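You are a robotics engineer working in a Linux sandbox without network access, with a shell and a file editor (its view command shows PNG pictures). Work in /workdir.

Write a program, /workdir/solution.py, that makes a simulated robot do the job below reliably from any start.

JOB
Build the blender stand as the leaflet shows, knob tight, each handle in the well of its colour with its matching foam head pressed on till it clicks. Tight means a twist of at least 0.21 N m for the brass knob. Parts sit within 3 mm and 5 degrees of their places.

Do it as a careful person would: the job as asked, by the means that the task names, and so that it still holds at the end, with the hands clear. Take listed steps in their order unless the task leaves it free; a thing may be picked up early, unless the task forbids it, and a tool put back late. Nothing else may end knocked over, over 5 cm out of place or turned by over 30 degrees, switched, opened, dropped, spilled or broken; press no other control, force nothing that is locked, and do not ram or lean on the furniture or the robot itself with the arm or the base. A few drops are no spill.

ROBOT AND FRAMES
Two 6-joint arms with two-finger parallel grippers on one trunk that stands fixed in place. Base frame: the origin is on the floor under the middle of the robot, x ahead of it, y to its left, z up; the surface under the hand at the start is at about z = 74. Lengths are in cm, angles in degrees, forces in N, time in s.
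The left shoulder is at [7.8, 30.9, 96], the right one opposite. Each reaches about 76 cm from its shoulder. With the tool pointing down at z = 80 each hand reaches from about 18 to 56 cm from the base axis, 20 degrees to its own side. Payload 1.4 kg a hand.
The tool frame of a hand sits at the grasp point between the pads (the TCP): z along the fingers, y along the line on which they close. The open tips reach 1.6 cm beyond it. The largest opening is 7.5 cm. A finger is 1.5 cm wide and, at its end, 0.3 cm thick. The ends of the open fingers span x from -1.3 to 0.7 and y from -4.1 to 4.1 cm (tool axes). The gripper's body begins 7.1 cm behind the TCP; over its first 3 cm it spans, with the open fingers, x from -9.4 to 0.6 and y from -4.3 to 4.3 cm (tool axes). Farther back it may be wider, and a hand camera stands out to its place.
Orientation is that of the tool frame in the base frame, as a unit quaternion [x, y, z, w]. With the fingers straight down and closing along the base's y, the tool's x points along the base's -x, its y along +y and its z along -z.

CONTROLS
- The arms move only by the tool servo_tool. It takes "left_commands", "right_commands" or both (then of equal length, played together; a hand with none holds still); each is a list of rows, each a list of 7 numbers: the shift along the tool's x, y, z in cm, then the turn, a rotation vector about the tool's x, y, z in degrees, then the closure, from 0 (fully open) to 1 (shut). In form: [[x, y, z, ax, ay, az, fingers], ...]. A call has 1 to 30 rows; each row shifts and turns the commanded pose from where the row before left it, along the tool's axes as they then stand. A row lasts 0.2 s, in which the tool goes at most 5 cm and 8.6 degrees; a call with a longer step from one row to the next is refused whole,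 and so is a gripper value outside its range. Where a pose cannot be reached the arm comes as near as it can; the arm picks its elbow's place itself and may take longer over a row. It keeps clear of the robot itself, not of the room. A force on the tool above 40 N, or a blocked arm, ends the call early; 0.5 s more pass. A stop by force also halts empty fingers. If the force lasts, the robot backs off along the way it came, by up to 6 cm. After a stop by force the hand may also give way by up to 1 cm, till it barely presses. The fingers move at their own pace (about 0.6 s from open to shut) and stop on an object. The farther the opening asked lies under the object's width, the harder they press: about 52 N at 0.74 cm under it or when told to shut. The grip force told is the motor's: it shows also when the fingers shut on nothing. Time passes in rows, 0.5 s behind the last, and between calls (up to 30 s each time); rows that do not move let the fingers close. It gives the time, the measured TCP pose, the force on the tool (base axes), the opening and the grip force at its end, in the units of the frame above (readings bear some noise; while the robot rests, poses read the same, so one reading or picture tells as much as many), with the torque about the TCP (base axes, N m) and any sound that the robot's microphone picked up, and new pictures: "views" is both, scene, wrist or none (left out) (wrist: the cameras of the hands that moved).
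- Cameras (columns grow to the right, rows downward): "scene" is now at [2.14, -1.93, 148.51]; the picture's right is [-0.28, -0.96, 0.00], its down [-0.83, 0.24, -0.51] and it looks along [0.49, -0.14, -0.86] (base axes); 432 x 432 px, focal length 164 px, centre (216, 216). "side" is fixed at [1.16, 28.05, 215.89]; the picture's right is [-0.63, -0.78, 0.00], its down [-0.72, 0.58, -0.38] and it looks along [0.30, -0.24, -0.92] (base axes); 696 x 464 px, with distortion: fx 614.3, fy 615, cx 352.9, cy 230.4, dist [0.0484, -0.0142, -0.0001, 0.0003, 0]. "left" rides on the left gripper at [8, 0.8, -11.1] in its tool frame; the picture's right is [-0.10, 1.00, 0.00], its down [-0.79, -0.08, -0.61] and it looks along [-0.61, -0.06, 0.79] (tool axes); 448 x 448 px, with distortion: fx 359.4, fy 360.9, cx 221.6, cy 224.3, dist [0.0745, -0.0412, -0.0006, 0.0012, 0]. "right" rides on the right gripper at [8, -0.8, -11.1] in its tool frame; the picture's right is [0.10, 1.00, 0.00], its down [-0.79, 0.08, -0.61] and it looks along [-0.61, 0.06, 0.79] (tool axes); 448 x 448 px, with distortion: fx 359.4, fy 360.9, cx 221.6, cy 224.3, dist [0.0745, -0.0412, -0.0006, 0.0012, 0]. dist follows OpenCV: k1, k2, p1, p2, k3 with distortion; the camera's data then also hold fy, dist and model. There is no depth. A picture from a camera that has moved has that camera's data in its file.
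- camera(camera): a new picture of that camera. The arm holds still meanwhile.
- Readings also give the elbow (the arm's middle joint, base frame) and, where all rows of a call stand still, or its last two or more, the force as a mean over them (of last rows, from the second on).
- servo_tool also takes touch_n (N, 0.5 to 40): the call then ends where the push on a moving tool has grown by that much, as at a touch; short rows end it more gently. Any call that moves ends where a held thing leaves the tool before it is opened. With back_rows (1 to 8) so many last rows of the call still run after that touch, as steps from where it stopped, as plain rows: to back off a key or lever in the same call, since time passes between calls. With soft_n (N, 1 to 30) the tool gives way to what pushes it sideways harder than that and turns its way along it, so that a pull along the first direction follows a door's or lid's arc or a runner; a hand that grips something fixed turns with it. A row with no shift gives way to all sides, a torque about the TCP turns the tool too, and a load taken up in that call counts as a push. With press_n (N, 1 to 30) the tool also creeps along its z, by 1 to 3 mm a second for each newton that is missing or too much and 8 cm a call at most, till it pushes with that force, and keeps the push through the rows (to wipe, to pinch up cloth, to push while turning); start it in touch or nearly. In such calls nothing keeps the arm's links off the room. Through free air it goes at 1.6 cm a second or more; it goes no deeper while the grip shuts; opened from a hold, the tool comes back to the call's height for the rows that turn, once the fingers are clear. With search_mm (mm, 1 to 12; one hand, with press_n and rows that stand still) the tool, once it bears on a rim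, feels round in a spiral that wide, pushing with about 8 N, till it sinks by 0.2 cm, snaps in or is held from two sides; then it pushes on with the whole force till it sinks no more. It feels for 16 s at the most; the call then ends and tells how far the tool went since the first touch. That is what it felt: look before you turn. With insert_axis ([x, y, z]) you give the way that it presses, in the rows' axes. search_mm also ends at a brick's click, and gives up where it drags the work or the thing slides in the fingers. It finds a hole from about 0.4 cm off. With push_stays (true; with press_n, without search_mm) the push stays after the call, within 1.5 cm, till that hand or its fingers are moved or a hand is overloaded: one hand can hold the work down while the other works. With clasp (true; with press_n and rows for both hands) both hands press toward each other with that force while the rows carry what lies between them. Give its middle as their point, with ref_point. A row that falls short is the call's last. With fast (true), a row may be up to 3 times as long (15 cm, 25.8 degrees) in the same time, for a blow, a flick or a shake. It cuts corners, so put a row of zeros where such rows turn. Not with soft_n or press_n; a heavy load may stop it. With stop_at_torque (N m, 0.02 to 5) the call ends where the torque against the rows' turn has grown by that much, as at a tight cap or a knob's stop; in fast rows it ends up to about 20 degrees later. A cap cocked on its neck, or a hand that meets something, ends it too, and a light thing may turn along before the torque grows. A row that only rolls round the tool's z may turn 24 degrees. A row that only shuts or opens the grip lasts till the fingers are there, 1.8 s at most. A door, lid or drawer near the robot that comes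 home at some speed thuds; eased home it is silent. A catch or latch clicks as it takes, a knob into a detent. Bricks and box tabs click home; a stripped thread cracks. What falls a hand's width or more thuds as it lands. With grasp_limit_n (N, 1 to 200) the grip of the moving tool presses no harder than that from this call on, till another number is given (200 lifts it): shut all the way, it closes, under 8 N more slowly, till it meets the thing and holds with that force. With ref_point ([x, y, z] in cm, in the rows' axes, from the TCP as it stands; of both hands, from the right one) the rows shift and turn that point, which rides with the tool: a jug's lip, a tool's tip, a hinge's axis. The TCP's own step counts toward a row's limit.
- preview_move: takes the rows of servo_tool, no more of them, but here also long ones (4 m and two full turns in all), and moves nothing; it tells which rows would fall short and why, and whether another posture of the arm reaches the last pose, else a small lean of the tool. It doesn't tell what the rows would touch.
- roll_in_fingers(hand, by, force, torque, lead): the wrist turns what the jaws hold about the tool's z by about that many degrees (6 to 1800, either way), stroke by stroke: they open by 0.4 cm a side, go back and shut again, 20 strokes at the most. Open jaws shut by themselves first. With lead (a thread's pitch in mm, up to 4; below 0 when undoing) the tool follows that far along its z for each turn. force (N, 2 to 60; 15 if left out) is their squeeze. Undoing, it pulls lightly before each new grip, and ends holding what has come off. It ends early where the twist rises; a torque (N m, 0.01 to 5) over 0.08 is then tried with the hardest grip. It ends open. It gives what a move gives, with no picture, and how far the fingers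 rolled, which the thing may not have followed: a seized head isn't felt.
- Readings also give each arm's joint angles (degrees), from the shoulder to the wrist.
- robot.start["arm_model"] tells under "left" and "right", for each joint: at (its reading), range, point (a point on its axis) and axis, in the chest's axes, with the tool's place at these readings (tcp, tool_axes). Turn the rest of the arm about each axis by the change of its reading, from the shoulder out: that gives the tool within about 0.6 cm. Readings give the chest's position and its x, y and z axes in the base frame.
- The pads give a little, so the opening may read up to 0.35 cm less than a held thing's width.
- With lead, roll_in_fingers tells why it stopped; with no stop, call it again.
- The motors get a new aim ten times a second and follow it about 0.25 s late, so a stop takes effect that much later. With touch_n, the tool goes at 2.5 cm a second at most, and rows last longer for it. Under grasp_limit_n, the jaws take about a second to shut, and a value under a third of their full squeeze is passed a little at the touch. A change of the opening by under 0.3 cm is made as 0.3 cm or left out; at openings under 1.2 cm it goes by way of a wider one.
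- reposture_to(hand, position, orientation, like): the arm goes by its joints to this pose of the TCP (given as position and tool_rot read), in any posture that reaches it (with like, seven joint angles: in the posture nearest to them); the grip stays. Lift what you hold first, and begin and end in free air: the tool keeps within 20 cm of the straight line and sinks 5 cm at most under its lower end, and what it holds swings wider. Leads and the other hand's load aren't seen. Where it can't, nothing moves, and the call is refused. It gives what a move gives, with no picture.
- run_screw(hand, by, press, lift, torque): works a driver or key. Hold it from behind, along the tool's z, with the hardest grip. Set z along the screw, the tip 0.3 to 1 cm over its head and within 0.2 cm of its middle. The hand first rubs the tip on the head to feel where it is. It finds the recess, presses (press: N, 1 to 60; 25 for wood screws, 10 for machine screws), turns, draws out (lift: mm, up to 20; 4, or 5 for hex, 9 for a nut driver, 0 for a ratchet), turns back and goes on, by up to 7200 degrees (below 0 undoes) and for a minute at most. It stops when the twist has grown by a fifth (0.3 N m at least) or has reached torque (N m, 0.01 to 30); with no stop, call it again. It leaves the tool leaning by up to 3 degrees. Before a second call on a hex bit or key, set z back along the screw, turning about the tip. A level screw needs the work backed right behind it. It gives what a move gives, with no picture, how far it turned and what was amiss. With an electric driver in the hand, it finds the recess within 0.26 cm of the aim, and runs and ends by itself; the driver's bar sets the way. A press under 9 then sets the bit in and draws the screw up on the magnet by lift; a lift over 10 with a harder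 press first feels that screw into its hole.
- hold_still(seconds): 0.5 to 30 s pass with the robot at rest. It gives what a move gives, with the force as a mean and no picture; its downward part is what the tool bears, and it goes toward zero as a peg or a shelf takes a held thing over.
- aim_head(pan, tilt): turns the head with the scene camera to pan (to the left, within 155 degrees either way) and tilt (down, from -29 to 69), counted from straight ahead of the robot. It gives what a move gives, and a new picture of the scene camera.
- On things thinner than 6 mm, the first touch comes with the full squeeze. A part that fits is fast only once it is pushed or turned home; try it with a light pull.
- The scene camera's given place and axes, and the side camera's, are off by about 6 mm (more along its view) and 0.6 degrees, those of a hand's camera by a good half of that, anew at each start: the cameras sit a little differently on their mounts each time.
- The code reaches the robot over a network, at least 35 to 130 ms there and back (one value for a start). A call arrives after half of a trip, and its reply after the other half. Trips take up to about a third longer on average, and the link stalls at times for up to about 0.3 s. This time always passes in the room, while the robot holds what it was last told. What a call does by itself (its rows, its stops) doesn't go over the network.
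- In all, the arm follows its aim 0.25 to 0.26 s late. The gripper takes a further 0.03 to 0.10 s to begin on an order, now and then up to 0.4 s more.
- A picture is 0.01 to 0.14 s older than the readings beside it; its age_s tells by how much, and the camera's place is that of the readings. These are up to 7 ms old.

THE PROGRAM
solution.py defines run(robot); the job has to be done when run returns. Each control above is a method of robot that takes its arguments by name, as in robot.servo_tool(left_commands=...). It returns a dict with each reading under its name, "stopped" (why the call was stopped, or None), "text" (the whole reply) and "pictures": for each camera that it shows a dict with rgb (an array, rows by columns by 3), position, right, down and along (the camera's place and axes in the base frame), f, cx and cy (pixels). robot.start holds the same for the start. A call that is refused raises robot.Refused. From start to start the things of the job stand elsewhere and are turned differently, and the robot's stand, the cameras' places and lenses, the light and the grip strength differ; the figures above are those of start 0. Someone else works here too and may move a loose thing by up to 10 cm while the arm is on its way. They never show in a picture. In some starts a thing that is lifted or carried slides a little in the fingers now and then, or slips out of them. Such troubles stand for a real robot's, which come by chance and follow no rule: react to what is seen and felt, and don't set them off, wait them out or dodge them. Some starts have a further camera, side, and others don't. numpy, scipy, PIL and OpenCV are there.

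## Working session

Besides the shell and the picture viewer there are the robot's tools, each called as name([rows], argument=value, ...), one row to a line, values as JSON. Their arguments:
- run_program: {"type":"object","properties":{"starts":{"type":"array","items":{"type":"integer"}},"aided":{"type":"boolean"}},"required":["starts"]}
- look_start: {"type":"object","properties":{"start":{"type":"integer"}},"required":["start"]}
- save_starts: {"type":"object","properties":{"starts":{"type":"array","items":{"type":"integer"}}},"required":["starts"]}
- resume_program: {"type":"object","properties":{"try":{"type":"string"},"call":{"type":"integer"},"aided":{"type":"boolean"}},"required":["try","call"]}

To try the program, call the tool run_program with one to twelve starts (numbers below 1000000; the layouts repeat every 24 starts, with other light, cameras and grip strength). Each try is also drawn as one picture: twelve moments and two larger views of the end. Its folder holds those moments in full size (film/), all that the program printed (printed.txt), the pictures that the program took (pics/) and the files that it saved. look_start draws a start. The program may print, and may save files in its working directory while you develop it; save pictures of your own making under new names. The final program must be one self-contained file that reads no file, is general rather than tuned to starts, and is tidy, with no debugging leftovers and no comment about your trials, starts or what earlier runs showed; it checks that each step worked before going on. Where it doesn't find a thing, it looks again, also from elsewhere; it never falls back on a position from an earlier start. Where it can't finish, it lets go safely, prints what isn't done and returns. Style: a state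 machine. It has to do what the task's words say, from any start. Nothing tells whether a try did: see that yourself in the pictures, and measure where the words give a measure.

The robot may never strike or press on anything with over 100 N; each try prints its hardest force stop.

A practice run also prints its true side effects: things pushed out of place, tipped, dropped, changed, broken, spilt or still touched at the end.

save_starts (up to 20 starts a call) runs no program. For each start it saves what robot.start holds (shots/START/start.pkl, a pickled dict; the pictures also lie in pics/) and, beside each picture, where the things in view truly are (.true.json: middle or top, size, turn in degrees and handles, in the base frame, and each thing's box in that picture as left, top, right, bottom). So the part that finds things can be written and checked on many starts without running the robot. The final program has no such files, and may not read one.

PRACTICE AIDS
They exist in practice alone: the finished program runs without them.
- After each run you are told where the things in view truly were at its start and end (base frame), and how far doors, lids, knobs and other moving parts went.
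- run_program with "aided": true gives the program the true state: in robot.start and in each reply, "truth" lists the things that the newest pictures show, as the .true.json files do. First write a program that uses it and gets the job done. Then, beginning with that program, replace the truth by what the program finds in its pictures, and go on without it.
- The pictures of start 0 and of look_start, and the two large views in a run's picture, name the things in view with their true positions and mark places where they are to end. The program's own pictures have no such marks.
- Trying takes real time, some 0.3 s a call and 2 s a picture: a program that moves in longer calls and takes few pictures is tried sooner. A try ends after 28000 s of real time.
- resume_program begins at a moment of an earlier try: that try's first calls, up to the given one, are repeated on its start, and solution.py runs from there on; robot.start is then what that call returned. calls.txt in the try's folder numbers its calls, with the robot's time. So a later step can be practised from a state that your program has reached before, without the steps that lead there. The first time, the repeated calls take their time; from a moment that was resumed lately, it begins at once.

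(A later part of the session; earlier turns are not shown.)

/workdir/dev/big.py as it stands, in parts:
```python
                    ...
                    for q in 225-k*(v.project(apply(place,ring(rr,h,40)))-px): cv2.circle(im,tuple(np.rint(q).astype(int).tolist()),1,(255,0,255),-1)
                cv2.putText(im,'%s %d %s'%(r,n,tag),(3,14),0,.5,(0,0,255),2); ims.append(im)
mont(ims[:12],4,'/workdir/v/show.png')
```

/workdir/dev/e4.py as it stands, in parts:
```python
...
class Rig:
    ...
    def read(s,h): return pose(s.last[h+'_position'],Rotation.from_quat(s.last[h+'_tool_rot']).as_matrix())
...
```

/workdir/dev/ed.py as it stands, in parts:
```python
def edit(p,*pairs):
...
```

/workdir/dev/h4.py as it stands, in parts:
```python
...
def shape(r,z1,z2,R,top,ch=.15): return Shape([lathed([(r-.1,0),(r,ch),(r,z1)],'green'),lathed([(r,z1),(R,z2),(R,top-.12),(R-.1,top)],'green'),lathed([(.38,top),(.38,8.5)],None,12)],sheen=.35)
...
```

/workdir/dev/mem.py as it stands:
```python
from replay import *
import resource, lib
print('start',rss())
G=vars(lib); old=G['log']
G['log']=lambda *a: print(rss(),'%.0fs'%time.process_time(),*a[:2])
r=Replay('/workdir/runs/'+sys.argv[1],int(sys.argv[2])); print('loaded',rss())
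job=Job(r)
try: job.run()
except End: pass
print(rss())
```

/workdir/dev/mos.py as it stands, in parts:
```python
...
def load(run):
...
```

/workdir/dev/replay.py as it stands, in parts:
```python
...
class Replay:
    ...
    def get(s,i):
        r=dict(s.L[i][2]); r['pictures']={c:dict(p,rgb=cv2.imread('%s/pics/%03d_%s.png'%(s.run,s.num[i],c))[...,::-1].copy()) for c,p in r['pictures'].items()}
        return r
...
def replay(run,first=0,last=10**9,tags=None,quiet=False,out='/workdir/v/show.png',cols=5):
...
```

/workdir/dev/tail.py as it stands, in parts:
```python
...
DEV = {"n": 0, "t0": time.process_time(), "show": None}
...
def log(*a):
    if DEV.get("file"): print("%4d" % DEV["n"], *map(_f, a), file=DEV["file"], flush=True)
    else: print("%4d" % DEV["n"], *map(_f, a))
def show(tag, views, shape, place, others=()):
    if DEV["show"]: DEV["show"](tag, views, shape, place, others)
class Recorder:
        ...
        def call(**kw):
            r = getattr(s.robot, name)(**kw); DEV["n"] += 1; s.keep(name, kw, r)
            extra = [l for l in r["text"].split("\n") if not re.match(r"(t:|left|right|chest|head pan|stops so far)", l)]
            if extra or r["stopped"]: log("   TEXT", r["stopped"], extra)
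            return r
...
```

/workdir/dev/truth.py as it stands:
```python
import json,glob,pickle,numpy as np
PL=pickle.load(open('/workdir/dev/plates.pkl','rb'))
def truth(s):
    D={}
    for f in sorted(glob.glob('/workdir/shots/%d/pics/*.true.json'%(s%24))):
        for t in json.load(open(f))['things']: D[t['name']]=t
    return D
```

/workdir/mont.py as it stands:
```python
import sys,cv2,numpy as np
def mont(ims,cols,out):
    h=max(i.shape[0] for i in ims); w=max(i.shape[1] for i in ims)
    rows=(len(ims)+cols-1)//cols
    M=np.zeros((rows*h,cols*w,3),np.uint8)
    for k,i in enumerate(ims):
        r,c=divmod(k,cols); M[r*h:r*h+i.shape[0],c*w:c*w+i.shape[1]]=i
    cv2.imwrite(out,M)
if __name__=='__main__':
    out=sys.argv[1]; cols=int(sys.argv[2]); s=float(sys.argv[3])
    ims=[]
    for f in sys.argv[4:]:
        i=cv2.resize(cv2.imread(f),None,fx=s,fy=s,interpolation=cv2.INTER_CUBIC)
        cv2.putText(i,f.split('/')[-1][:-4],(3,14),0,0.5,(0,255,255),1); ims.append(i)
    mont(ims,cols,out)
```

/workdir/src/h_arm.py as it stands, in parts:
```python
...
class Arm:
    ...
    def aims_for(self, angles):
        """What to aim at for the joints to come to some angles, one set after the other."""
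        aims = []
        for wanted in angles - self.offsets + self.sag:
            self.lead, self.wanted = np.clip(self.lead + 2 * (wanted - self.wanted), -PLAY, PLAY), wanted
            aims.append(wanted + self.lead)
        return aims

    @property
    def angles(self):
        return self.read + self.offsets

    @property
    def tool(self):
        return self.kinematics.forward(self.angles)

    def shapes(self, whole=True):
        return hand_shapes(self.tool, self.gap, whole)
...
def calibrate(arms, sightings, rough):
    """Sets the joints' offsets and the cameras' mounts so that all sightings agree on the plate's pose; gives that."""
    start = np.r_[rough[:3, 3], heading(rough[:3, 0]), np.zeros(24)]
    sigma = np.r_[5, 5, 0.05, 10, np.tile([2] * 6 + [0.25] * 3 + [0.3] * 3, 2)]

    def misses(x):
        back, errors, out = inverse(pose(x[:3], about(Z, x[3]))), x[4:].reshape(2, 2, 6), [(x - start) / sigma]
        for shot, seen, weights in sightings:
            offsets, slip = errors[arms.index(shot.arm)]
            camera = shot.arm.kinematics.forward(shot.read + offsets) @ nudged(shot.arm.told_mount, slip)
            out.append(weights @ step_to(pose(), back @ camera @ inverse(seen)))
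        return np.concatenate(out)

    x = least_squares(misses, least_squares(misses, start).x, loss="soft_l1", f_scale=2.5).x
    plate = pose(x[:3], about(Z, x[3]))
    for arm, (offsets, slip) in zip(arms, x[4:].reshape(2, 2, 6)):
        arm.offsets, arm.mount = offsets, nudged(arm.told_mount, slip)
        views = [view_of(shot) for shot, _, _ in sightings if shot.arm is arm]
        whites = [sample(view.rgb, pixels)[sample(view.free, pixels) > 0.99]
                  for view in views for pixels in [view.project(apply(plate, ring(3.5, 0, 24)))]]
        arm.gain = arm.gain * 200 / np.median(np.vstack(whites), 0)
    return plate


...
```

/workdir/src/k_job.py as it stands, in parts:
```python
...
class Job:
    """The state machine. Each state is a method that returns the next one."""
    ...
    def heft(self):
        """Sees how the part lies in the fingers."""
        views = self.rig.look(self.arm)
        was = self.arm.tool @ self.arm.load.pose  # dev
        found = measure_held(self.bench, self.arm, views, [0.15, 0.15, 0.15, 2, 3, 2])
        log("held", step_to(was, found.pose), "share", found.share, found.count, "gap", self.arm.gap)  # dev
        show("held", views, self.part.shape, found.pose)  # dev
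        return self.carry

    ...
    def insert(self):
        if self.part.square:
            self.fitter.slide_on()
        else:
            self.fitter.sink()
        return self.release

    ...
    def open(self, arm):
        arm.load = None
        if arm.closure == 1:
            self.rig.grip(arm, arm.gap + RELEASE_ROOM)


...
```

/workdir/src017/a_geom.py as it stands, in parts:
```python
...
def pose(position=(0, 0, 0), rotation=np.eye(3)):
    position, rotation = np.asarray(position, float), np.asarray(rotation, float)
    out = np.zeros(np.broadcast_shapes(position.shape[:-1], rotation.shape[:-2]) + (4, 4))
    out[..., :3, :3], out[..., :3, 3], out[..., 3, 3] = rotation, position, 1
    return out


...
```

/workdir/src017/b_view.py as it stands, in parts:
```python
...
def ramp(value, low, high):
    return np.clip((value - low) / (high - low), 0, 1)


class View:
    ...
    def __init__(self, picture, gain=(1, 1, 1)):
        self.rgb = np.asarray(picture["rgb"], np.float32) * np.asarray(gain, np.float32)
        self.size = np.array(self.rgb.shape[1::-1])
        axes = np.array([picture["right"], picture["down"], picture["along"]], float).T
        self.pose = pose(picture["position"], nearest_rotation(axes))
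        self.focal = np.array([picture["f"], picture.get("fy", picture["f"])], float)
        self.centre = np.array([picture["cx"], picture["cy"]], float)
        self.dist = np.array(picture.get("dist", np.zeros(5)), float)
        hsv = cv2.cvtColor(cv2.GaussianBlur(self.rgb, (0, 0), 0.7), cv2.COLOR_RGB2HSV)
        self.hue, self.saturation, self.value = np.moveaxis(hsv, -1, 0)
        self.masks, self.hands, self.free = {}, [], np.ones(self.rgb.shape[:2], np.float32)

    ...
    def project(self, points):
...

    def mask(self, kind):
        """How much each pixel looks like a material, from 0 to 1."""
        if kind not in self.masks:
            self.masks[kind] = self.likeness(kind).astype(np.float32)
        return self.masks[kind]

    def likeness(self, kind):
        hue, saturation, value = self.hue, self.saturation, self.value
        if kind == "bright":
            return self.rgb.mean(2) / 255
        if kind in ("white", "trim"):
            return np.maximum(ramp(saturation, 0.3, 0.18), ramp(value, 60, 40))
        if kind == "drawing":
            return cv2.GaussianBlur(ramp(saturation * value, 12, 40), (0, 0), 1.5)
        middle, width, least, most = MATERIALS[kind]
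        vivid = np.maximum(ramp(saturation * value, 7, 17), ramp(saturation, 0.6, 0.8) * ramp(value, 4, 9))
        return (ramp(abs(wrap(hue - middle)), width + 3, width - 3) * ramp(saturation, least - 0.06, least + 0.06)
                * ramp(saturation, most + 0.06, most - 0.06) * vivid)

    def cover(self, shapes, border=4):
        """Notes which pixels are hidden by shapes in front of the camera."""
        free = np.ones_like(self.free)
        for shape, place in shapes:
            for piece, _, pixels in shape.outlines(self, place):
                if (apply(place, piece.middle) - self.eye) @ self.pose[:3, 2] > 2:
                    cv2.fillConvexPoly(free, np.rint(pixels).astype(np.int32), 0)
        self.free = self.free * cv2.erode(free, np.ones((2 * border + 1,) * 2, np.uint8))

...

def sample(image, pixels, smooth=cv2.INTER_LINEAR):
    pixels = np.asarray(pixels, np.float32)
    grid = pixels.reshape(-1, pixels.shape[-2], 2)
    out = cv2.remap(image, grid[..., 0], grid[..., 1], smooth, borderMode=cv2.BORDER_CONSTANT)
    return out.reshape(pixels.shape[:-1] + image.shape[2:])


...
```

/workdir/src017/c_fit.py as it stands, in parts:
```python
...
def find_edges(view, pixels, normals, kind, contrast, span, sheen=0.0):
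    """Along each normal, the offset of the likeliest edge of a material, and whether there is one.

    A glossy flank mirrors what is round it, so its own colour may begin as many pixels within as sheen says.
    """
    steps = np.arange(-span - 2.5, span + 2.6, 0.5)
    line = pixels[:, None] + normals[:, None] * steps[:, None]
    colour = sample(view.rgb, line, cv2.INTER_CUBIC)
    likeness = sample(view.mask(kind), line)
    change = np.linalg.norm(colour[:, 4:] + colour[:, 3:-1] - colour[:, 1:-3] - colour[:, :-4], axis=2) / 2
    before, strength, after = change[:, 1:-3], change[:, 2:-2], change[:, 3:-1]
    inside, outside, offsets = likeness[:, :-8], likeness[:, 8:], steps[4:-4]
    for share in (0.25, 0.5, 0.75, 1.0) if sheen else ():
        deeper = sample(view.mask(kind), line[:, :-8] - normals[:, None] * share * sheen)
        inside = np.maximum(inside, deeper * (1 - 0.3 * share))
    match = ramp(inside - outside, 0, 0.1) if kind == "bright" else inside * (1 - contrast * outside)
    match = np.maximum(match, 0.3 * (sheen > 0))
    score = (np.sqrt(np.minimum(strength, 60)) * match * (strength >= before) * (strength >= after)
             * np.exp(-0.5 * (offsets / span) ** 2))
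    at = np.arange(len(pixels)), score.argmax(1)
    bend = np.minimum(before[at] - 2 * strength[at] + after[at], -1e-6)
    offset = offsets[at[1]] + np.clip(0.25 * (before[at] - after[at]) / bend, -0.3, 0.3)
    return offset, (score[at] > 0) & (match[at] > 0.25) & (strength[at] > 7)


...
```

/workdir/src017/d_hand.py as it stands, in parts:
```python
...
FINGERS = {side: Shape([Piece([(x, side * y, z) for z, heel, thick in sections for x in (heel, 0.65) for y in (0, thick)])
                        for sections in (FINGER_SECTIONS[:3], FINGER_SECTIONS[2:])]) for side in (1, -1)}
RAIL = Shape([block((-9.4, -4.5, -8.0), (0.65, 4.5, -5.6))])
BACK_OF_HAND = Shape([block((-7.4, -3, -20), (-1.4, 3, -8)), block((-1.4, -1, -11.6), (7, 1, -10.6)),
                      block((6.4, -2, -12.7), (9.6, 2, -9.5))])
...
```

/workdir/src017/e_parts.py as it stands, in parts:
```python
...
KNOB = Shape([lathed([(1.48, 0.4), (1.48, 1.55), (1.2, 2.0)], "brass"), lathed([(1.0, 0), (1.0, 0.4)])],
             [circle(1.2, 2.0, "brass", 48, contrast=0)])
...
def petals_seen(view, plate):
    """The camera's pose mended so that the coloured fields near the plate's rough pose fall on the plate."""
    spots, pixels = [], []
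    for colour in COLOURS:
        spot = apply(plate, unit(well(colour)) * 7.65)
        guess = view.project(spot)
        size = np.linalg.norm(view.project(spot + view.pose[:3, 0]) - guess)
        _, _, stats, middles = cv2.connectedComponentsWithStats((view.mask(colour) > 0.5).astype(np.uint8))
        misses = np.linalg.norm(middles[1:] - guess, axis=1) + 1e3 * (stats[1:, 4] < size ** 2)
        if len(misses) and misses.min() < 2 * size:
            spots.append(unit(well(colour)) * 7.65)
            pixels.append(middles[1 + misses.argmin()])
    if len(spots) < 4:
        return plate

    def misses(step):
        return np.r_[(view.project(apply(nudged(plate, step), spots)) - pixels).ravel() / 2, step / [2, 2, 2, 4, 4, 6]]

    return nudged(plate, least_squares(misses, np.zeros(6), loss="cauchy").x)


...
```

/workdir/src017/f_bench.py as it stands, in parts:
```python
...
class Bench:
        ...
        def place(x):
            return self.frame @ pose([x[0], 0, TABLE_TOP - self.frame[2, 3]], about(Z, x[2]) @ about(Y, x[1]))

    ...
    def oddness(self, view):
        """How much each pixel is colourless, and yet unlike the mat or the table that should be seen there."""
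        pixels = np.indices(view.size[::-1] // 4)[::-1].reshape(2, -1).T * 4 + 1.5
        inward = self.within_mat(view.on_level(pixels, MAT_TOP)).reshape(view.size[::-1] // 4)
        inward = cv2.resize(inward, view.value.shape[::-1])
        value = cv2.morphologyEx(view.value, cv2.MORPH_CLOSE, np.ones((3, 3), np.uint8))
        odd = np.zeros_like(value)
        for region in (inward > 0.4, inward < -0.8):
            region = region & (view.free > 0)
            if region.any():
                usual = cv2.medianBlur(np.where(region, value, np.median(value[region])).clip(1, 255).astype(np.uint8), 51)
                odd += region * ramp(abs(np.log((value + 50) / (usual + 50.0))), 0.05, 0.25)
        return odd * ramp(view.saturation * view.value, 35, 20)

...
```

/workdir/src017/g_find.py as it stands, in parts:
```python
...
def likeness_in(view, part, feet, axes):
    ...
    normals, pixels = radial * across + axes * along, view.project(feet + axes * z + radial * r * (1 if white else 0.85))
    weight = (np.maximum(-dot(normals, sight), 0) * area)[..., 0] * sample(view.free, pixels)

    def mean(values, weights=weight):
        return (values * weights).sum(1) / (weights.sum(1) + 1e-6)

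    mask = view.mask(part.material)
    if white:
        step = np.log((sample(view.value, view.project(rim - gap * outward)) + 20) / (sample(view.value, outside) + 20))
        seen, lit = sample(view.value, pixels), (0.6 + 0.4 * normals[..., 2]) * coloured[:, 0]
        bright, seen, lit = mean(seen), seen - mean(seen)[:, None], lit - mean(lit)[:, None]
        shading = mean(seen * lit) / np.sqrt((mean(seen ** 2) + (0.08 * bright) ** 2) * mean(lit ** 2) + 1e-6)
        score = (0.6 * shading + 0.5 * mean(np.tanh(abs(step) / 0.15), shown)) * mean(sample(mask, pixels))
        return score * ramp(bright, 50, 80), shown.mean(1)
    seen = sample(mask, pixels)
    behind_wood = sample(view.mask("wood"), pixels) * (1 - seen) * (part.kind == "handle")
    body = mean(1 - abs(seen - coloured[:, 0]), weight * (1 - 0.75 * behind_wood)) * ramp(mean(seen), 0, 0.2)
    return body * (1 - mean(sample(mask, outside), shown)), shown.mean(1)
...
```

```bash
cd /workdir; for r in 6 36 15; do echo == $r; grep -h "stroke\|wring\|turner" runs/017_start$r/log.txt | cut -c1-260 | awk 'NR<=3 || /True|wring|turner/ || NR%6==0'; done
```

```text
== 6
 248   turner 40.00 -45.00
 250   stroke 44.37 False twist 0.19 F [-9.28 -7.31 -0.81] miss [-0.03 0.07 -0.06 -0.03 0.01 0.02] gap 2.93
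 255   stroke 129.29 False twist 0.12 F [-9.53 -7.67 0.34] miss [-0.12 0.18 -0.01 -0.24 -0.10 0.16] gap 2.97
 270   stroke 383.02 False twist 0.18 F [-8.94 -7.46 0.01] miss [-0.06 0.17 0.04 -0.28 -0.11 0.19] gap 2.90
 300   stroke 888.92 False twist 0.14 F [-9.59 -7.54 0.14] miss [0.01 0.18 0.07 -0.52 0.48 0.36] gap 2.95
 330   stroke 1395.00 False twist 0.21 F [-8.92 -7.76 -0.16] miss [-0.09 0.15 0.02 -0.24 -0.23 0.17] gap 2.97
 360   stroke 1901.69 False twist 0.16 F [-8.76 -6.94 0.22] miss [-0.12 0.12 -0.11 0.07 -0.26 -0.05] gap 2.95
 380   stroke 2187.37 True twist -0.07 F [-10.10 -5.30 -4.40] miss [-0.33 -0.03 -0.02 0.22 -0.77 -0.15] gap 2.90
 409   wring [0 -0.41 -0.01 0.05 0.09 0.11 0.13 0.13 0.12 0.11 0.23 0.21 0.21 0.24 0.22 0.19 0.16 0.22 0.14 0.18 0.23 0.26 0.32 0.26 0.35 0.33] drag 0.18 F [10.60 3.33 5.83] turned 11.37
== 36
 265   turner 60.00 -60.00
 267   stroke 59.54 False twist 0.13 F [-6.73 0.87 -0.67] miss [0.07 0.39 -0.08 -0.60 0.14 0.82] gap 2.92
 272   stroke 179.46 False twist 0.16 F [-7.90 -0.05 -0.53] miss [-0.13 -0.01 0.03 -0.23 -0.20 0.35] gap 2.96
 287   stroke 538.51 False twist 0.16 F [-8.53 -2.53 -2.99] miss [-0.09 -0.23 0.15 0.46 -0.40 -0.59] gap 2.92
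 317   stroke 1260.06 False twist 0.19 F [-9.32 -0.69 -3.57] miss [0.20 -0.58 0.24 1.05 0.06 -1.45] gap 2.86
 347   stroke 1982.25 False twist 0.19 F [-9.00 0.04 -4.76] miss [0.19 -0.63 0.41 1.15 -0.54 -1.51] gap 2.88
 391   turner 60.00 -60.00
 403   stroke 298.89 False twist 0.14 F [-8.51 3.94 -2.55] miss [-0.13 0.43 0.01 -0.87 -0.41 0.40] gap 2.92
 413   stroke 467.17 True twist -0.10 F [1.00 -0.10 -0.20] miss [0.22 -0.04 -0.11 0.44 0.57 -0.21] gap 2.92
 455   wring [0 -0.44 -0.14 0.02 0.04 0.15 0.12 0.14 0.15 0.20 0.22 0.19 0.14 0.18 0.23 0.25 0.22 0.17 0.29 0.29 0.34 0.29 0.29 0.30 0.30 0.23 0.32 0.29 0.34 0.25 0.29 0.27 0.27 0.29 0.29 0.31 0.27 0.30 0.33] drag 0.14 F [2.97 -3.91 10.77] turned 18.81
== 15
 303   turner 55.00 -50.00
 305   stroke 49.31 False twist 0.13 F [-8.33 -5.98 0.14] miss [-0.18 0.15 -0.08 -0.11 -0.18 0.07] gap 2.92
 310   stroke 153.86 False twist 0.14 F [-7.82 -4.44 4.62] miss [-0.41 0.15 -0.22 0.15 -0.89 -0.09] gap 2.92
 325   stroke 467.57 False twist 0.20 F [-9.30 -7.61 0.14] miss [-0.12 0.21 -0.27 -0.30 -0.18 0.20] gap 2.89
 355   stroke 1095.72 False twist 0.12 F [-7.34 -4.41 6.16] miss [-0.28 0.11 -0.30 0.31 -0.52 -0.20] gap 2.85
 385   stroke 1723.41 False twist 0.11 F [-8.39 -6.95 1.56] miss [-0.27 -0.04 -0.02 0.36 -0.26 -0.24] gap 2.92
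 410   stroke 2238.47 True twist -0.18 F [7.40 5.10 1.90] miss [-0.10 -0.46 0.21 1.09 0.06 -0.73] gap 2.92
 447   wring [0 -0.36 -0.12 0.01 -0.05 0.05 -0.03 0.08 0.12 0.08 0.14 0.07 0.12 0.11 0.14 0.11 0.23 0.21 0.16 0.23 0.19 0.22 0.22 0.24 0.24 0.23 0.20 0.22 0.28 0.31 0.23 0.22 0.36 0.33] drag 0.15 F [9.27 2.75 6.41] turned 16.04
```

```bash
cd /workdir; cat dev/replay.py | head -80; cat dev/lib.py; grep -h "held\|sight:\|slid\|hover\|inspect" runs/017_start36/log.txt | awk '$1>=225 && $1<=392' | cut -c1-170; echo;  grep -h "held\|sight:\|slid\|hover\|inspect" runs/017_start15/log.txt | awk '$1>=270 && $1<=305' | cut -c1-170
```

```text
"""replay.py RUN [first last]: runs the current source on a recorded try; draws the fits of calls first..last into v/show.png"""
from lib import *
import lib
class End(BaseException): pass
class Replay:
    class Refused(Exception): pass
    def __init__(s,run,last=10**9):
        s.run=run; s.L=pickle.load(open(run+'/log.pkl','rb')); s.num=dict(zip([i for i,l in enumerate(s.L) if l[2]['pictures']],sorted({int(os.path.basename(f).split('_')[0]) for f in glob.glob(run+'/pics/*.png')}))); s.i=0; s.last=last; s.start=s.get(0)
    def get(s,i):
        r=dict(s.L[i][2]); r['pictures']={c:dict(p,rgb=cv2.imread('%s/pics/%03d_%s.png'%(s.run,s.num[i],c))[...,::-1].copy()) for c,p in r['pictures'].items()}
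        return r
    def __getattr__(s,name):
        def call(**kw):
            s.i+=1
            if s.i>=len(s.L) or s.i>s.last: raise End()
            n,k,_=s.L[s.i]
            if n!=name or set(k)!=set(kw): print('DIVERGED at',s.i); raise End()
            DEV['n']=s.i; return s.get(s.i)
        return call
def overlay(view,shape,place,others=(),half=3.2,size=330):
    c=apply(place,np.mean([p.middle for p in shape.pieces],0)); half=max(half,max(p.radius+np.linalg.norm(apply(place,p.middle)-c) for p in shape.pieces)*1.15)
    px=view.project(c); k=size/2/(half*view.focal[0]/np.linalg.norm(c-view.eye))
    M=np.array([[-k,0,size/2+k*px[0]],[0,-k,size/2+k*px[1]]])
    im=cv2.warpAffine(np.clip(view.rgb,0,255).astype(np.uint8)[...,::-1].copy(),M,(size,size),flags=cv2.INTER_CUBIC)
    for sh,pl,col in [(s,p,(0,255,255)) for s,p in others]+[(shape,place,(255,0,255))]:
        for pts,_,_,_ in sh.marks(view,pl,view.hands+[(s,p) for s,p in list(others)+[(shape,place)] if s is not sh]):
            for q in view.project(apply(pl,pts))@M[:,:2].T+M[:,2]: cv2.circle(im,tuple(np.rint(q).astype(int).tolist()),1,col,-1)
    return im
def replay(run,first=0,last=10**9,tags=None,quiet=False,out='/workdir/v/show.png',cols=5):
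    ims=[]
    def sh(tag,views,shape,place,others):
        if DEV['n']>=first and (tags is None or tag in tags):
            for v in views:
                im=overlay(v,shape,place,others); cv2.putText(im,'%d %s'%(DEV['n'],tag),(3,14),0,.5,(0,0,255),2); ims.append(im)
    DEV['show']=sh; job=Job(Replay(run,last)); DEV['job']=job
    g=vars(lib); old=g['log']; g['log']=lambda *a: old(*a) if DEV['n']>=first and not quiet else None
    try: job.run()
    except End: pass
    g['log']=old
    if ims: mont(ims[:30],cols,out)
    return job
if __name__=='__main__':
    a=sys.argv; replay('/workdir/runs/'+a[1],int(a[2]) if len(a)>2 else 0,int(a[3]) if len(a)>3 else 10**9,a[4].split(',') if len(a)>4 else None,quiet=True)
import sys,pickle,time,os,glob; sys.path.insert(0,'/workdir/dev'); sys.path.insert(0,'/workdir')
for f in sorted(glob.glob('/workdir/'+os.environ.get('SRC','src')+'/*.py')): exec(compile(open(f).read(),f,'exec'))
from mont import mont
from truth import truth,PL
np.set_printoptions(precision=2,suppress=True,linewidth=170)
def rd(r,h): return pose(r[h+'_position'],Rotation.from_quat(r[h+'_tool_rot']).as_matrix())
SKIP,STOP,LAX=(),None,True

exec(compile(open('/workdir/dev/tail.py').read(),'tail.py','exec'))
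def fat(d):
    v=View(d); v.hands=[([FINGERS[1],FINGERS[-1],RAIL,BACK_OF_HAND][k],p) for k,p in d['hands']]; v.cover(v.hands); return v
 229 inspect knob [47.62 16.90 74.80] slope 0.00 yaw 0.00 share 0.91 166 like 0.95 [0.00 0.00 0.00] [1.87 1.87 1.87]
 232 hover [-0.12 -0.15 -0.04] share 0.86 92
 238   slid? [0.77 -0.98 -0.86 4.70 1.60 -0.84] 0.52 45 was 0.51 21
 238   slid? [-0.09 -0.16 -0.41 9.95 9.20 -0.32] 0.53 19 was 0.52 45
 238 held [0.77 -0.98 -0.86 4.70 1.60 -0.84] share 0.52 45 gap 2.88
 243   slid? [-0.92 1.23 0.38 6.93 6.04 -0.30] 0.47 34 was 0.27 29
 243   slid? [-0.91 1.19 0.42 5.31 4.47 -0.36] 0.45 32 was 0.47 34
 243   sight: change [-0.92 1.23 0.38 6.93 6.04 -0.30] share 0.47 34 at [-0.92 1.22 2.89 7.12 6.38 -0.11] [0.10 0.10]
 249   slid? [0.01 0.10 -0.00 -0.01 -0.46 0.08] 0.42 31 was 0.54 41
 249   slid? [0.04 0.11 -0.00 -0.01 -1.62 0.20] 0.41 31 was 0.54 41
 249   sight: change [0.06 -0.00 -0.04 -1.33 -1.63 0.17] share 0.54 41 at [-0.02 0.04 1.50 -1.17 -1.59 0.24] [0.10 0.10]
 258   slid? [-0.11 -0.08 -0.04 -0.86 0.53 -0.09] 0.42 30 was 0.45 33
 258   slid? [-0.07 0.01 -0.08 1.97 0.92 0.01] 0.43 30 was 0.45 33
 258   sight: change [-0.03 -0.06 -0.12 1.84 1.48 -0.12] share 0.45 33 at [-0.06 -0.10 1.87 1.67 1.57 -0.25] [0.10 0.10]
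 367 inspect knob [45.14 4.84 86.77] slope 16.08 yaw 0.98 share 0.56 102 like 0.85 [16.08 18.11 24.12 39.35 65.21 132.91 169.47] [1.41 0.69 0.62 0.64 0.81 0.65 0.85]
 370 hover [-0.12 0.10 -0.01] share 0.66 66
 376 held [0.15 -0.12 -0.13 -4.47 -8.28 0.10] share 0.93 80 gap 2.88
 379   sight: change [0.04 -0.05 -0.14 -0.31 -0.87 -0.15] share 0.86 92 at [-0.81 0.19 2.40 0.38 0.99 -0.23] [4.00 4.00]
 383   sight: change [0.00 0.02 0.06 0.00 0.08 -0.18] share 0.78 86 at [-0.13 0.10 1.65 0.15 0.74 -0.14] [4.00 0.10]

 278 inspect knob [36.41 -18.14 74.83] slope 0.00 yaw 0.00 share 0.86 156 like 0.88 [0.00 0.00 0.00 54.93 127.72 147.39 167.30] [1.73 1.73 1.74 1.52 1.53 1.49 1.58]
 281 hover [-0.16 0.09 0.27] share 0.90 94
 287 held [0.01 -0.03 -0.12 -0.29 -0.10 -0.07] share 0.77 66 gap 2.89
 293   slid? [-0.49 -0.36 -0.36 -7.93 17.67 0.28] 0.44 24 was 0.52 54
 293   slid? [-0.05 -0.13 -0.21 -1.96 4.62 -0.25] 0.40 42 was 0.52 54
 293   sight: change [-0.03 -0.09 -0.05 0.52 -0.75 0.14] share 0.52 54 at [-0.04 -0.13 2.26 0.42 -0.57 0.51] [0.10 0.10]
 297   slid? [0.02 -0.03 -0.07 -2.06 4.31 0.06] 0.45 46 was 0.49 50
 297   slid? [0.02 0.03 0.05 0.36 0.42 0.13] 0.49 50 was 0.49 50
 297   sight: change [0.01 0.03 0.07 0.62 -0.04 0.65] share 0.49 50 at [0.07 0.02 1.72 0.68 0.01 0.63] [0.10 0.10]
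```

```bash
cd /workdir; cat > dev/crop.py <<'EOF'
"""crop.py RUN call[:cam]... : enlarged, brightened crops round the pads (own camera) -> v/show.png"""
import sys,glob,pickle,os,cv2,numpy as np; sys.path.insert(0,'/workdir')
from mont import mont
ims=[]
for a in sys.argv[1:]:
    r,i,c,*b=a.split(':'); run='/workdir/runs/'+r; L=pickle.load(open(run+'/log.pkl','rb')); i=int(i)
    num=dict(zip([i for i,l in enumerate(L) if l[2]['pictures']],sorted({int(os.path.basename(f).split('_')[0]) for f in glob.glob(run+'/pics/*.png')})))
    c={'l':'left','r':'right'}[c]; im=cv2.imread('%s/pics/%03d_%s.png'%(run,num[i],c)); x,y,h=map(int,b) if b else (222,190,60)
    im=cv2.resize(im[y-h:y+h,x-h:x+h],(400,400),interpolation=cv2.INTER_CUBIC)[::-1,::-1]; im=(255*(im/255.)**0.6).astype('uint8'); cv2.putText(im,'%s %d %s'%(r[4:],i,c),(3,16),0,.6,(0,0,255),2); ims.append(im)
mont(ims,min(3,len(ims)),'/workdir/v/show.png')
EOF
python dev/crop.py 017_start36:238:l 017_start36:243:l 017_start36:376:l 017_start15:287:r 017_start15:293:r 017_start6:222:r
```

```text
Traceback (most recent call last):
  File "/workdir/dev/crop.py", line 8, in <module>
    c={'l':'left','r':'right'}[c]; im=cv2.imread('%s/pics/%03d_%s.png'%(run,num[i],c)); x,y,h=map(int,b) if b else (222,190,60)
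                                                                            ~~~^^^
KeyError: 222
```

View /workdir/v/show.png

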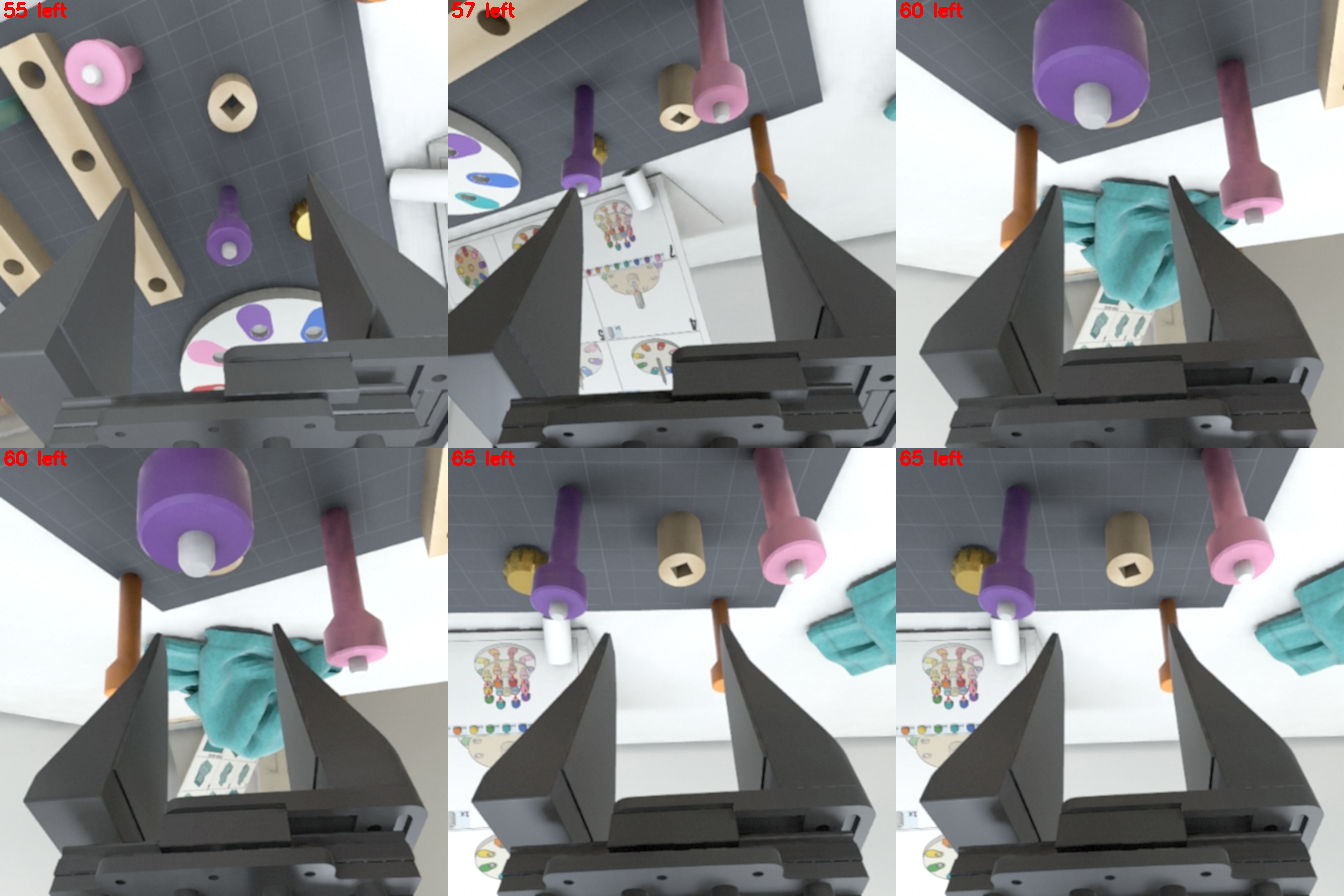

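```bash
cd /workdir; sed -i 's/    c={.l.:/    i=max(k for k in num if k<=i); c={'"'l'"':/' dev/crop.py; grep -h "held\|sight:" runs/017_start6/log.txt | awk '$1>=213 && $1<=250' | cut -c1-150; python dev/crop.py 017_start36:238:l 017_start36:243:l 017_start36:376:l 017_start15:287:r 017_start15:293:r 017_start6:228:r
```

```text
 223 held [0.06 -0.02 -0.05 0.17 0.09 -0.09] share 0.89 76 gap 2.88
 228   sight: change [-0.23 -0.06 -0.08 0.47 -0.00 0.02] share 0.74 75 at [-0.21 -0.10 2.61 0.36 -0.00 -0.06] [0.10 0.10]
 233   sight: change [0.07 0.03 0.01 -0.03 0.03 0.06] share 0.72 77 at [0.04 0.06 1.58 0.01 0.06 -0.10] [0.10 0.10]
 240   sight: change [0.04 0.06 -0.01 -0.08 -0.09 -0.07] share 0.69 77 at [0.04 0.12 1.98 0.22 -0.03 -0.17] [0.10 0.10]
```

View /workdir/v/show.png

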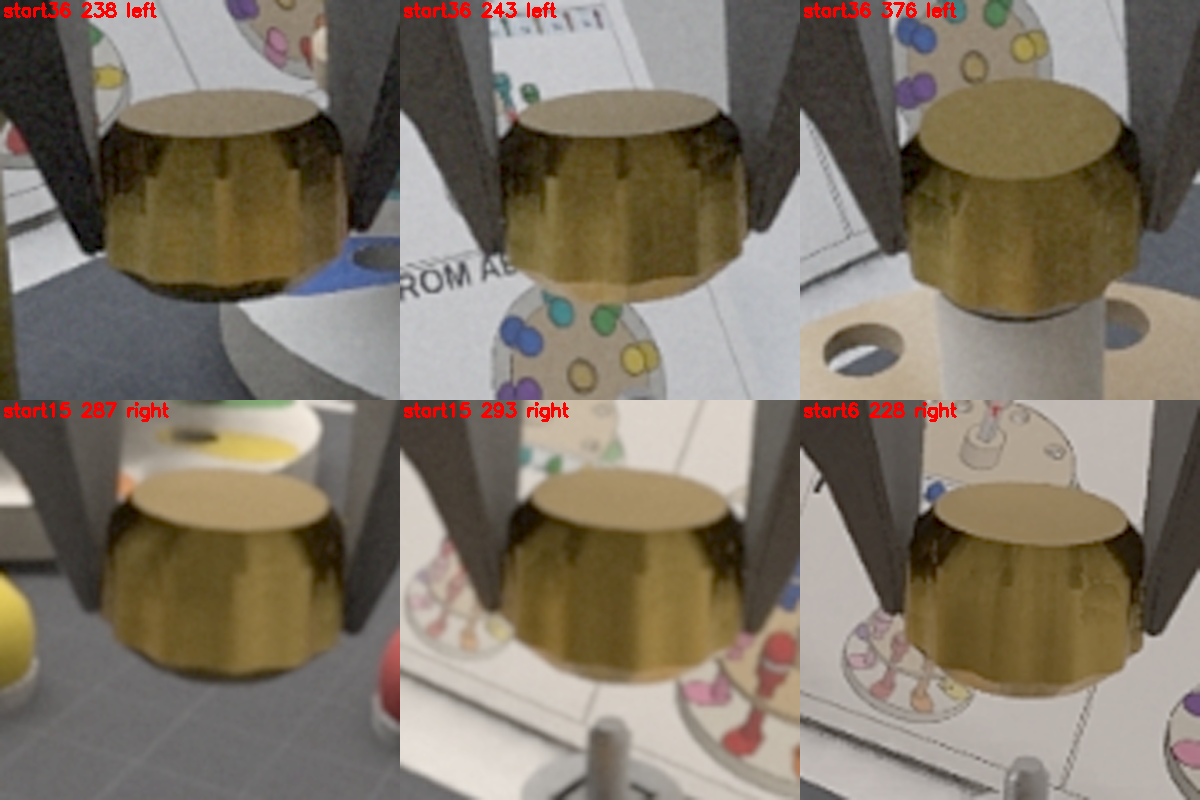

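```bash
cd /workdir; cat dev/dump.py; cat dev/sh.py; ls -la *.pkl
```

```text
"""dump.py OUT RUN... : the views of all fits in some tries, compactly"""
from replay import *
import lib
vars(lib)['log']=lambda *a:None
out=[]
def slim(v):
    return dict(rgb=np.clip(v.rgb,0,255).astype(np.uint8),position=v.eye,right=v.pose[:3,0],down=v.pose[:3,1],along=v.pose[:3,2],f=v.focal[0],fy=v.focal[1],cx=v.centre[0],cy=v.centre[1],dist=v.dist,hands=[(k,p) for s,p in v.hands for k,t in enumerate([FINGERS[1],FINGERS[-1],RAIL,BACK_OF_HAND]) if s is t])
for run in sys.argv[2:]:
    job=Job(Replay('/workdir/runs/'+run))
    DEV['show']=lambda tag,views,shape,place,others: out.append((run,DEV['n'],tag,job.part.name,[slim(v) for v in views],place.copy(),job.bench.plate))
    try: job.run()
    except End: pass
    except Exception as e: print(run,repr(e))
pickle.dump(out,open(sys.argv[1],'wb'))
"""sh.py pkl run n1,n2,... : overlays of dumped fits"""
from replay import *
a=sys.argv; D=pickle.load(open('/workdir/'+a[1],'rb')); P=all_parts(); ims=[]
for spec in a[2:]:
    r,ns=spec.split(':'); ns=[int(x) for x in ns.split(',')]
    for run,n,tag,name,views,place,plate in D:
        if run.endswith('start'+r) and n in ns:
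            for d in views:
                im=overlay(fat(d),P[name].shape,place,size=300); cv2.putText(im,'%s %d %s'%(r,n,tag),(3,14),0,.5,(0,0,255),2); ims.append(im)
mont(ims[:30],6,'/workdir/v/show.png')
-rw-r--r-- 1 agent agent 315110251 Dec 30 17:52 d16a.pkl
-rw-r--r-- 1 agent agent 586756460 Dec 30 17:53 d16b.pkl
-rw-r--r-- 1 agent agent 236652637 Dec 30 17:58 dhandle.pkl
-rw-r--r-- 1 agent agent 490812540 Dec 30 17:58 dhead.pkl
-rw-r--r-- 1 agent agent  82118935 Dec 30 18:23 dhov.pkl
-rw-r--r-- 1 agent agent  25368508 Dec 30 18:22 dsnap.pkl
```

```bash
cd /workdir; rm -f d16b.pkl dhandle.pkl dhead.pkl dsnap.pkl d16a.pkl; cat > dev/dumpk.py <<'EOF'
"""dumpk.py OUT RUN:last... : the knob's sights"""
from replay import *
import lib
G=vars(lib); G['log']=lambda *a:None
out=[]
def slim(v):
    return dict(rgb=np.clip(v.rgb,0,255).astype(np.uint8),position=v.eye,right=v.pose[:3,0],down=v.pose[:3,1],along=v.pose[:3,2],f=v.focal[0],fy=v.focal[1],cx=v.centre[0],cy=v.centre[1],dist=v.dist,hands=[(k,p) for s,p in v.hands for k,t in enumerate([FINGERS[1],FINGERS[-1],RAIL,BACK_OF_HAND]) if s is t])
old=G['measure_held']; first={}
def mh(bench,arm,views,sigma,slack=0.05):
    if arm.load.part.name=='knob':
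        if len(views)==1: first['held']=arm.load.pose
        out.append((run,DEV['n'],'held' if len(views)==1 else 'sight',[slim(v) for v in views],arm.tool@first['held'],arm.tool,slack,bench.plate))
    return old(bench,arm,views,sigma,slack)
G['measure_held']=mh
for a in sys.argv[2:]:
    run,last=a.split(':'); job=Job(Replay('/workdir/runs/'+run,int(last)))
    DEV['show']=lambda tag,views,shape,place,others: out.append((run,DEV['n'],tag,[slim(v) for v in views],place.copy(),None,None,job.bench.plate)) if shape is KNOB and tag in ('inspect','hover','check') else None
    try: job.run()
    except End: pass
    except Exception as e: print(run,repr(e))
pickle.dump(out,open(sys.argv[1],'wb')); print(len(out))
EOF
grep -c "knob" runs/016_*/log.txt; grep -h "check knob" runs/016_*/log.txt | cut -c1-30; cd dev; (SRC=src017 python dumpk.py ../k17.pkl 017_start6:415 017_start15:452 017_start36:460 &  SRC=src016 python dumpk.py ../k16.pkl 016_start0:330 016_start13:300 016_start18:300 016_start20:300 016_start4:300 016_start9:300; wait)
```

```text
runs/016_start0/log.txt:25
runs/016_start13/log.txt:14
runs/016_start18/log.txt:14
runs/016_start20/log.txt:48
runs/016_start4/log.txt:14
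runs/016_start9/log.txt:23
 455 -- check knob
 456 check knob [0.01 -0.03 0.
 353 -- check knob
 354 check knob [-0.00 -0.03 0
 333 -- check knob
 334 check knob [-0.06 0.01 0.
 353 -- check knob
 354 check knob [-0.07 0.00 0.
 372 -- check knob
 373 check knob [-0.04 0.18 0.
Trouble: the fingers missed the spacer.
Trouble: the knob isn't where it was.
Trouble: the knob isn't where it was.
Trouble: the disc isn't where it was.
Trouble: the fingers missed the knob.
33
Trouble: the fingers missed the disc.
Trouble: the left arm was stopped (stopped in row 13 (left hand): the held thing left the tool; the commanded pose is now the measured one).
35
```

```bash
cd /workdir/dev; grep -h " put True" ../runs/017_start6/log.txt ../runs/017_start36/log.txt ../runs/017_start15/log.txt | awk '$NF>56' | cut -c1-140; python - <<'EOF'
from ed import edit
edit('b_view.py',
'''        self.rgb = np.asarray(picture["rgb"], np.float32) * np.asarray(gain, np.float32)
''','''        self.rgb, self.gain = np.asarray(picture["rgb"], np.uint8), np.asarray(gain, np.float32)
''',
('''        hsv = cv2.cvtColor(cv2.GaussianBlur(self.rgb''','''    @property
    def eye'''),
'''        self.masks, self.hands, self.free = {}, [], np.full(self.rgb.shape[:2], 255, np.uint8)

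''',
('''    def mask(self, kind):''','''        if kind in ("white", "trim"):'''),
'''    def colours(self, pixels):
        return sample(self.rgb, pixels, cv2.INTER_CUBIC) * 255 * self.gain

    def hsv(self):
        return np.moveaxis(cv2.cvtColor(cv2.GaussianBlur(self.rgb * self.gain, (0, 0), 0.7), cv2.COLOR_RGB2HSV), -1, 0)

    def mask(self, kind):
        """How much each pixel looks like a material."""
        if kind not in self.masks:
            self.masks[kind] = as_bytes(self.likeness(kind))
        return self.masks[kind]

    def likeness(self, kind):
        if kind == "bright":
            return self.rgb @ self.gain / (3 * 255)
        hue, saturation, value = self.hsv()
        if kind == "value":
            return value / 255
''',
'''        free = np.ones_like(self.free)''','''        free = np.full_like(self.free, 255)''',
'''        self.free = self.free * cv2.erode(free, np.ones((2 * border + 1,) * 2, np.uint8))''',
'''        self.free = np.minimum(self.free, cv2.erode(free, np.ones((2 * border + 1,) * 2, np.uint8)))''',
'''def sample(image, pixels, smooth=cv2.INTER_LINEAR):
''','''def as_bytes(shares):
    return np.rint(255 * np.clip(shares, 0, 1)).astype(np.uint8)


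def sample(image, pixels, smooth=cv2.INTER_LINEAR):
    """The values of an image of bytes at some pixels, from 0 to 1."""
''',
'''    return out.reshape(pixels.shape[:-1] + image.shape[2:])''','''    return out.reshape(pixels.shape[:-1] + image.shape[2:]) / np.float32(255)''')
edit('c_fit.py','sample(view.rgb, line, cv2.INTER_CUBIC)','view.colours(line)')
edit('e_parts.py','(view.mask(colour) > 0.5)','(view.mask(colour) > 127)')
edit('f_bench.py',
'''        inward = cv2.resize(inward, view.value.shape[::-1])
        value = cv2.morphologyEx(view.value, cv2.MORPH_CLOSE, np.ones((3, 3), np.uint8))
''','''        inward = cv2.resize(inward, view.free.shape[::-1])
        _, saturation, raw = view.hsv()
        value = cv2.morphologyEx(raw, cv2.MORPH_CLOSE, np.ones((3, 3), np.uint8))
''','''        return odd * ramp(view.saturation * view.value, 35, 20)''','''        return as_bytes(odd * ramp(saturation * raw, 35, 20))''')
edit('g_find.py',
'''        step = np.log((sample(view.value, view.project(rim - gap * outward)) + 20) / (sample(view.value, outside) + 20))
        seen, lit = sample(view.value, pixels), (0.6''','''        value = view.mask("value")
        step = np.log((sample(value, view.project(rim - gap * outward)) + 0.08) / (sample(value, outside) + 0.08))
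        seen, lit = 255 * sample(value, pixels), (0.6''')
edit('h_arm.py','whites = [sample(view.rgb, pixels)[','whites = [view.colours(pixels)[')
EOF
grep -n "\.value\|\.saturation\|\.hue\|\.rgb\|\.free" ../src/*.py | cut -c1-170
sed -i 's/np.clip(view.rgb,0,255)/np.clip(view.rgb*getattr(view,"gain",1),0,255)/' replay.py; sed -i 's/np.clip(v.rgb,0,255)/np.clip(v.rgb*getattr(v,"gain",1),0,255)/' dump.py dumpk.py
python - <<'EOF'
import re
p='/workdir/dev/replay.py'; s=open(p).read()
s=s.replace("""            s.i+=1
            if s.i>=len""","""            if name=='reposture_to' and s.i+1<len(s.L) and s.L[s.i+1][0]!=name: return s.get(s.i)
            s.i+=1
            if s.i>=len""")
open(p,'w').write(s)
EOF
python mem.py 017_start6 57 | cut -c1-80 | sed -n '1,4p;20,40p'
```

```text
 427 put True [62.16 -1.11 76.14] slope 0.00 angles [-14.37 72.41 58.06 -18.34 69.89 21.79] tilt 82.56
 566 put True [49.79 -1.43 76.14] slope 0.00 angles [-52.06 53.27 107.07 -58.07 -63.30 -10.45] tilt 84.52
 896 put True [43.17 9.22 76.14] slope 0.00 angles [46.22 34.89 113.22 -26.19 -1.21 -1.13] tilt 58.09
 465 put True [61.17 -4.74 76.15] slope 0.00 angles [-20.24 66.13 63.34 -11.35 54.77 23.70] tilt 74.22
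 987 put True [58.46 -9.14 76.15] slope 0.00 angles [24.16 45.84 121.70 -68.31 8.05 0.90] tilt 80.87
../src/b_view.py:20:        self.rgb, self.gain = np.asarray(picture["rgb"], np.uint8), np.asarray(gain, np.float32)
../src/b_view.py:21:        self.size = np.array(self.rgb.shape[1::-1])
../src/b_view.py:27:        self.masks, self.hands, self.free = {}, [], np.full(self.rgb.shape[:2], 255, np.uint8)
../src/b_view.py:56:        return sample(self.rgb, pixels, cv2.INTER_CUBIC) * 255 * self.gain
../src/b_view.py:59:        return np.moveaxis(cv2.cvtColor(cv2.GaussianBlur(self.rgb * self.gain, (0, 0), 0.7), cv2.COLOR_RGB2HSV), -1, 0)
../src/b_view.py:69:            return self.rgb @ self.gain / (3 * 255)
../src/b_view.py:84:        free = np.full_like(self.free, 255)
../src/b_view.py:89:        self.free = np.minimum(self.free, cv2.erode(free, np.ones((2 * border + 1,) * 2, np.uint8)))
../src/f_bench.py:15:            np.array([sample(view.free, p) > 0.99 for view, p in zip(views, pixels)]))
../src/f_bench.py:37:        for part in self.parts.values():
../src/f_bench.py:117:        inward = cv2.resize(inward, view.free.shape[::-1])
../src/f_bench.py:122:            region = region & (view.free > 0)
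../src/f_bench.py:137:        for part in self.parts.values():
../src/f_bench.py:169:            (part.shape, part.pose) for part in self.parts.values() if part.pose is not None and part.name not in skip]
../src/g_find.py:37:    shown = sample(view.free, outside)
../src/g_find.py:43:    weight = (np.maximum(-dot(normals, sight), 0) * area)[..., 0] * sample(view.free, pixels)
../src/g_find.py:93:    showing = [view for view in views if sample(view.free, view.project(point[None])) > 0.99]
../src/g_find.py:178:    others = [(other.shape, other.pose) for other in bench.parts.values() if other is not part
../src/g_find.py:194:    parts = sorted(bench.parts.values(), key=lambda part: (part.name == "sleeve", -max(part.height, 2 * part.radius)))
../src/g_measure.py:16:    shown = sample(view.free, pixels) > 0.99
../src/g_measure.py:56:    for part in bench.parts.values():
../src/h_arm.py:244:        whites = [view.colours(pixels)[sample(view.free, pixels) > 0.99]
../src/i_plan.py:121:            near = [(other.shape, other.pose) for other in self.bench.parts.values()
../src/i_plan.py:154:        spots = self.free_spots(part)
../src/i_plan.py:213:        for other in self.bench.parts.values():
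../src/i_plan.py:225:        later = self.pick_if(part, {other: self.bench.seat(other) for other in self.bench.parts.values()
../src/k_job.py:46:        self.shut_in = [part for part in bench.parts.values() if self.planner.shut_in(part)]
../src/k_job.py:52:        todo = [part for part in self.bench.parts.values() if not part.seated]
../src/k_job.py:248:        for part in self.bench.parts.values():
../src/k_job.py:251:        done = all(part.seated for part in self.bench.parts.values())
../src/k_job.py:261:        undone = [part.name for part in (self.bench.parts if self.bench else all_parts()).values() if not part.seated]
start (93, 93)
loaded (113, 113)
(114, 114) 1s -- survey
(143, 143) 7s plate [56.02 -0.96 76.59]
(238, 246) 15s found green head
(237, 248) 16s found sleeve
(236, 255) 17s found teal handle
(236, 255) 18s found purple handle
(236, 255) 18s found green handle
(228, 255) 19s shut in []
(228, 255) 19s -- choose
(228, 255) 19s -- locate
(228, 255) 20s inspect spacer
(228, 255) 20s   bore [np.float32(0.8895091), np.float32(0.7620037)]
(228, 255) 20s -- plan
(228, 255) 20s -- approach
(228, 255) 20s pick left
(228, 255)
```

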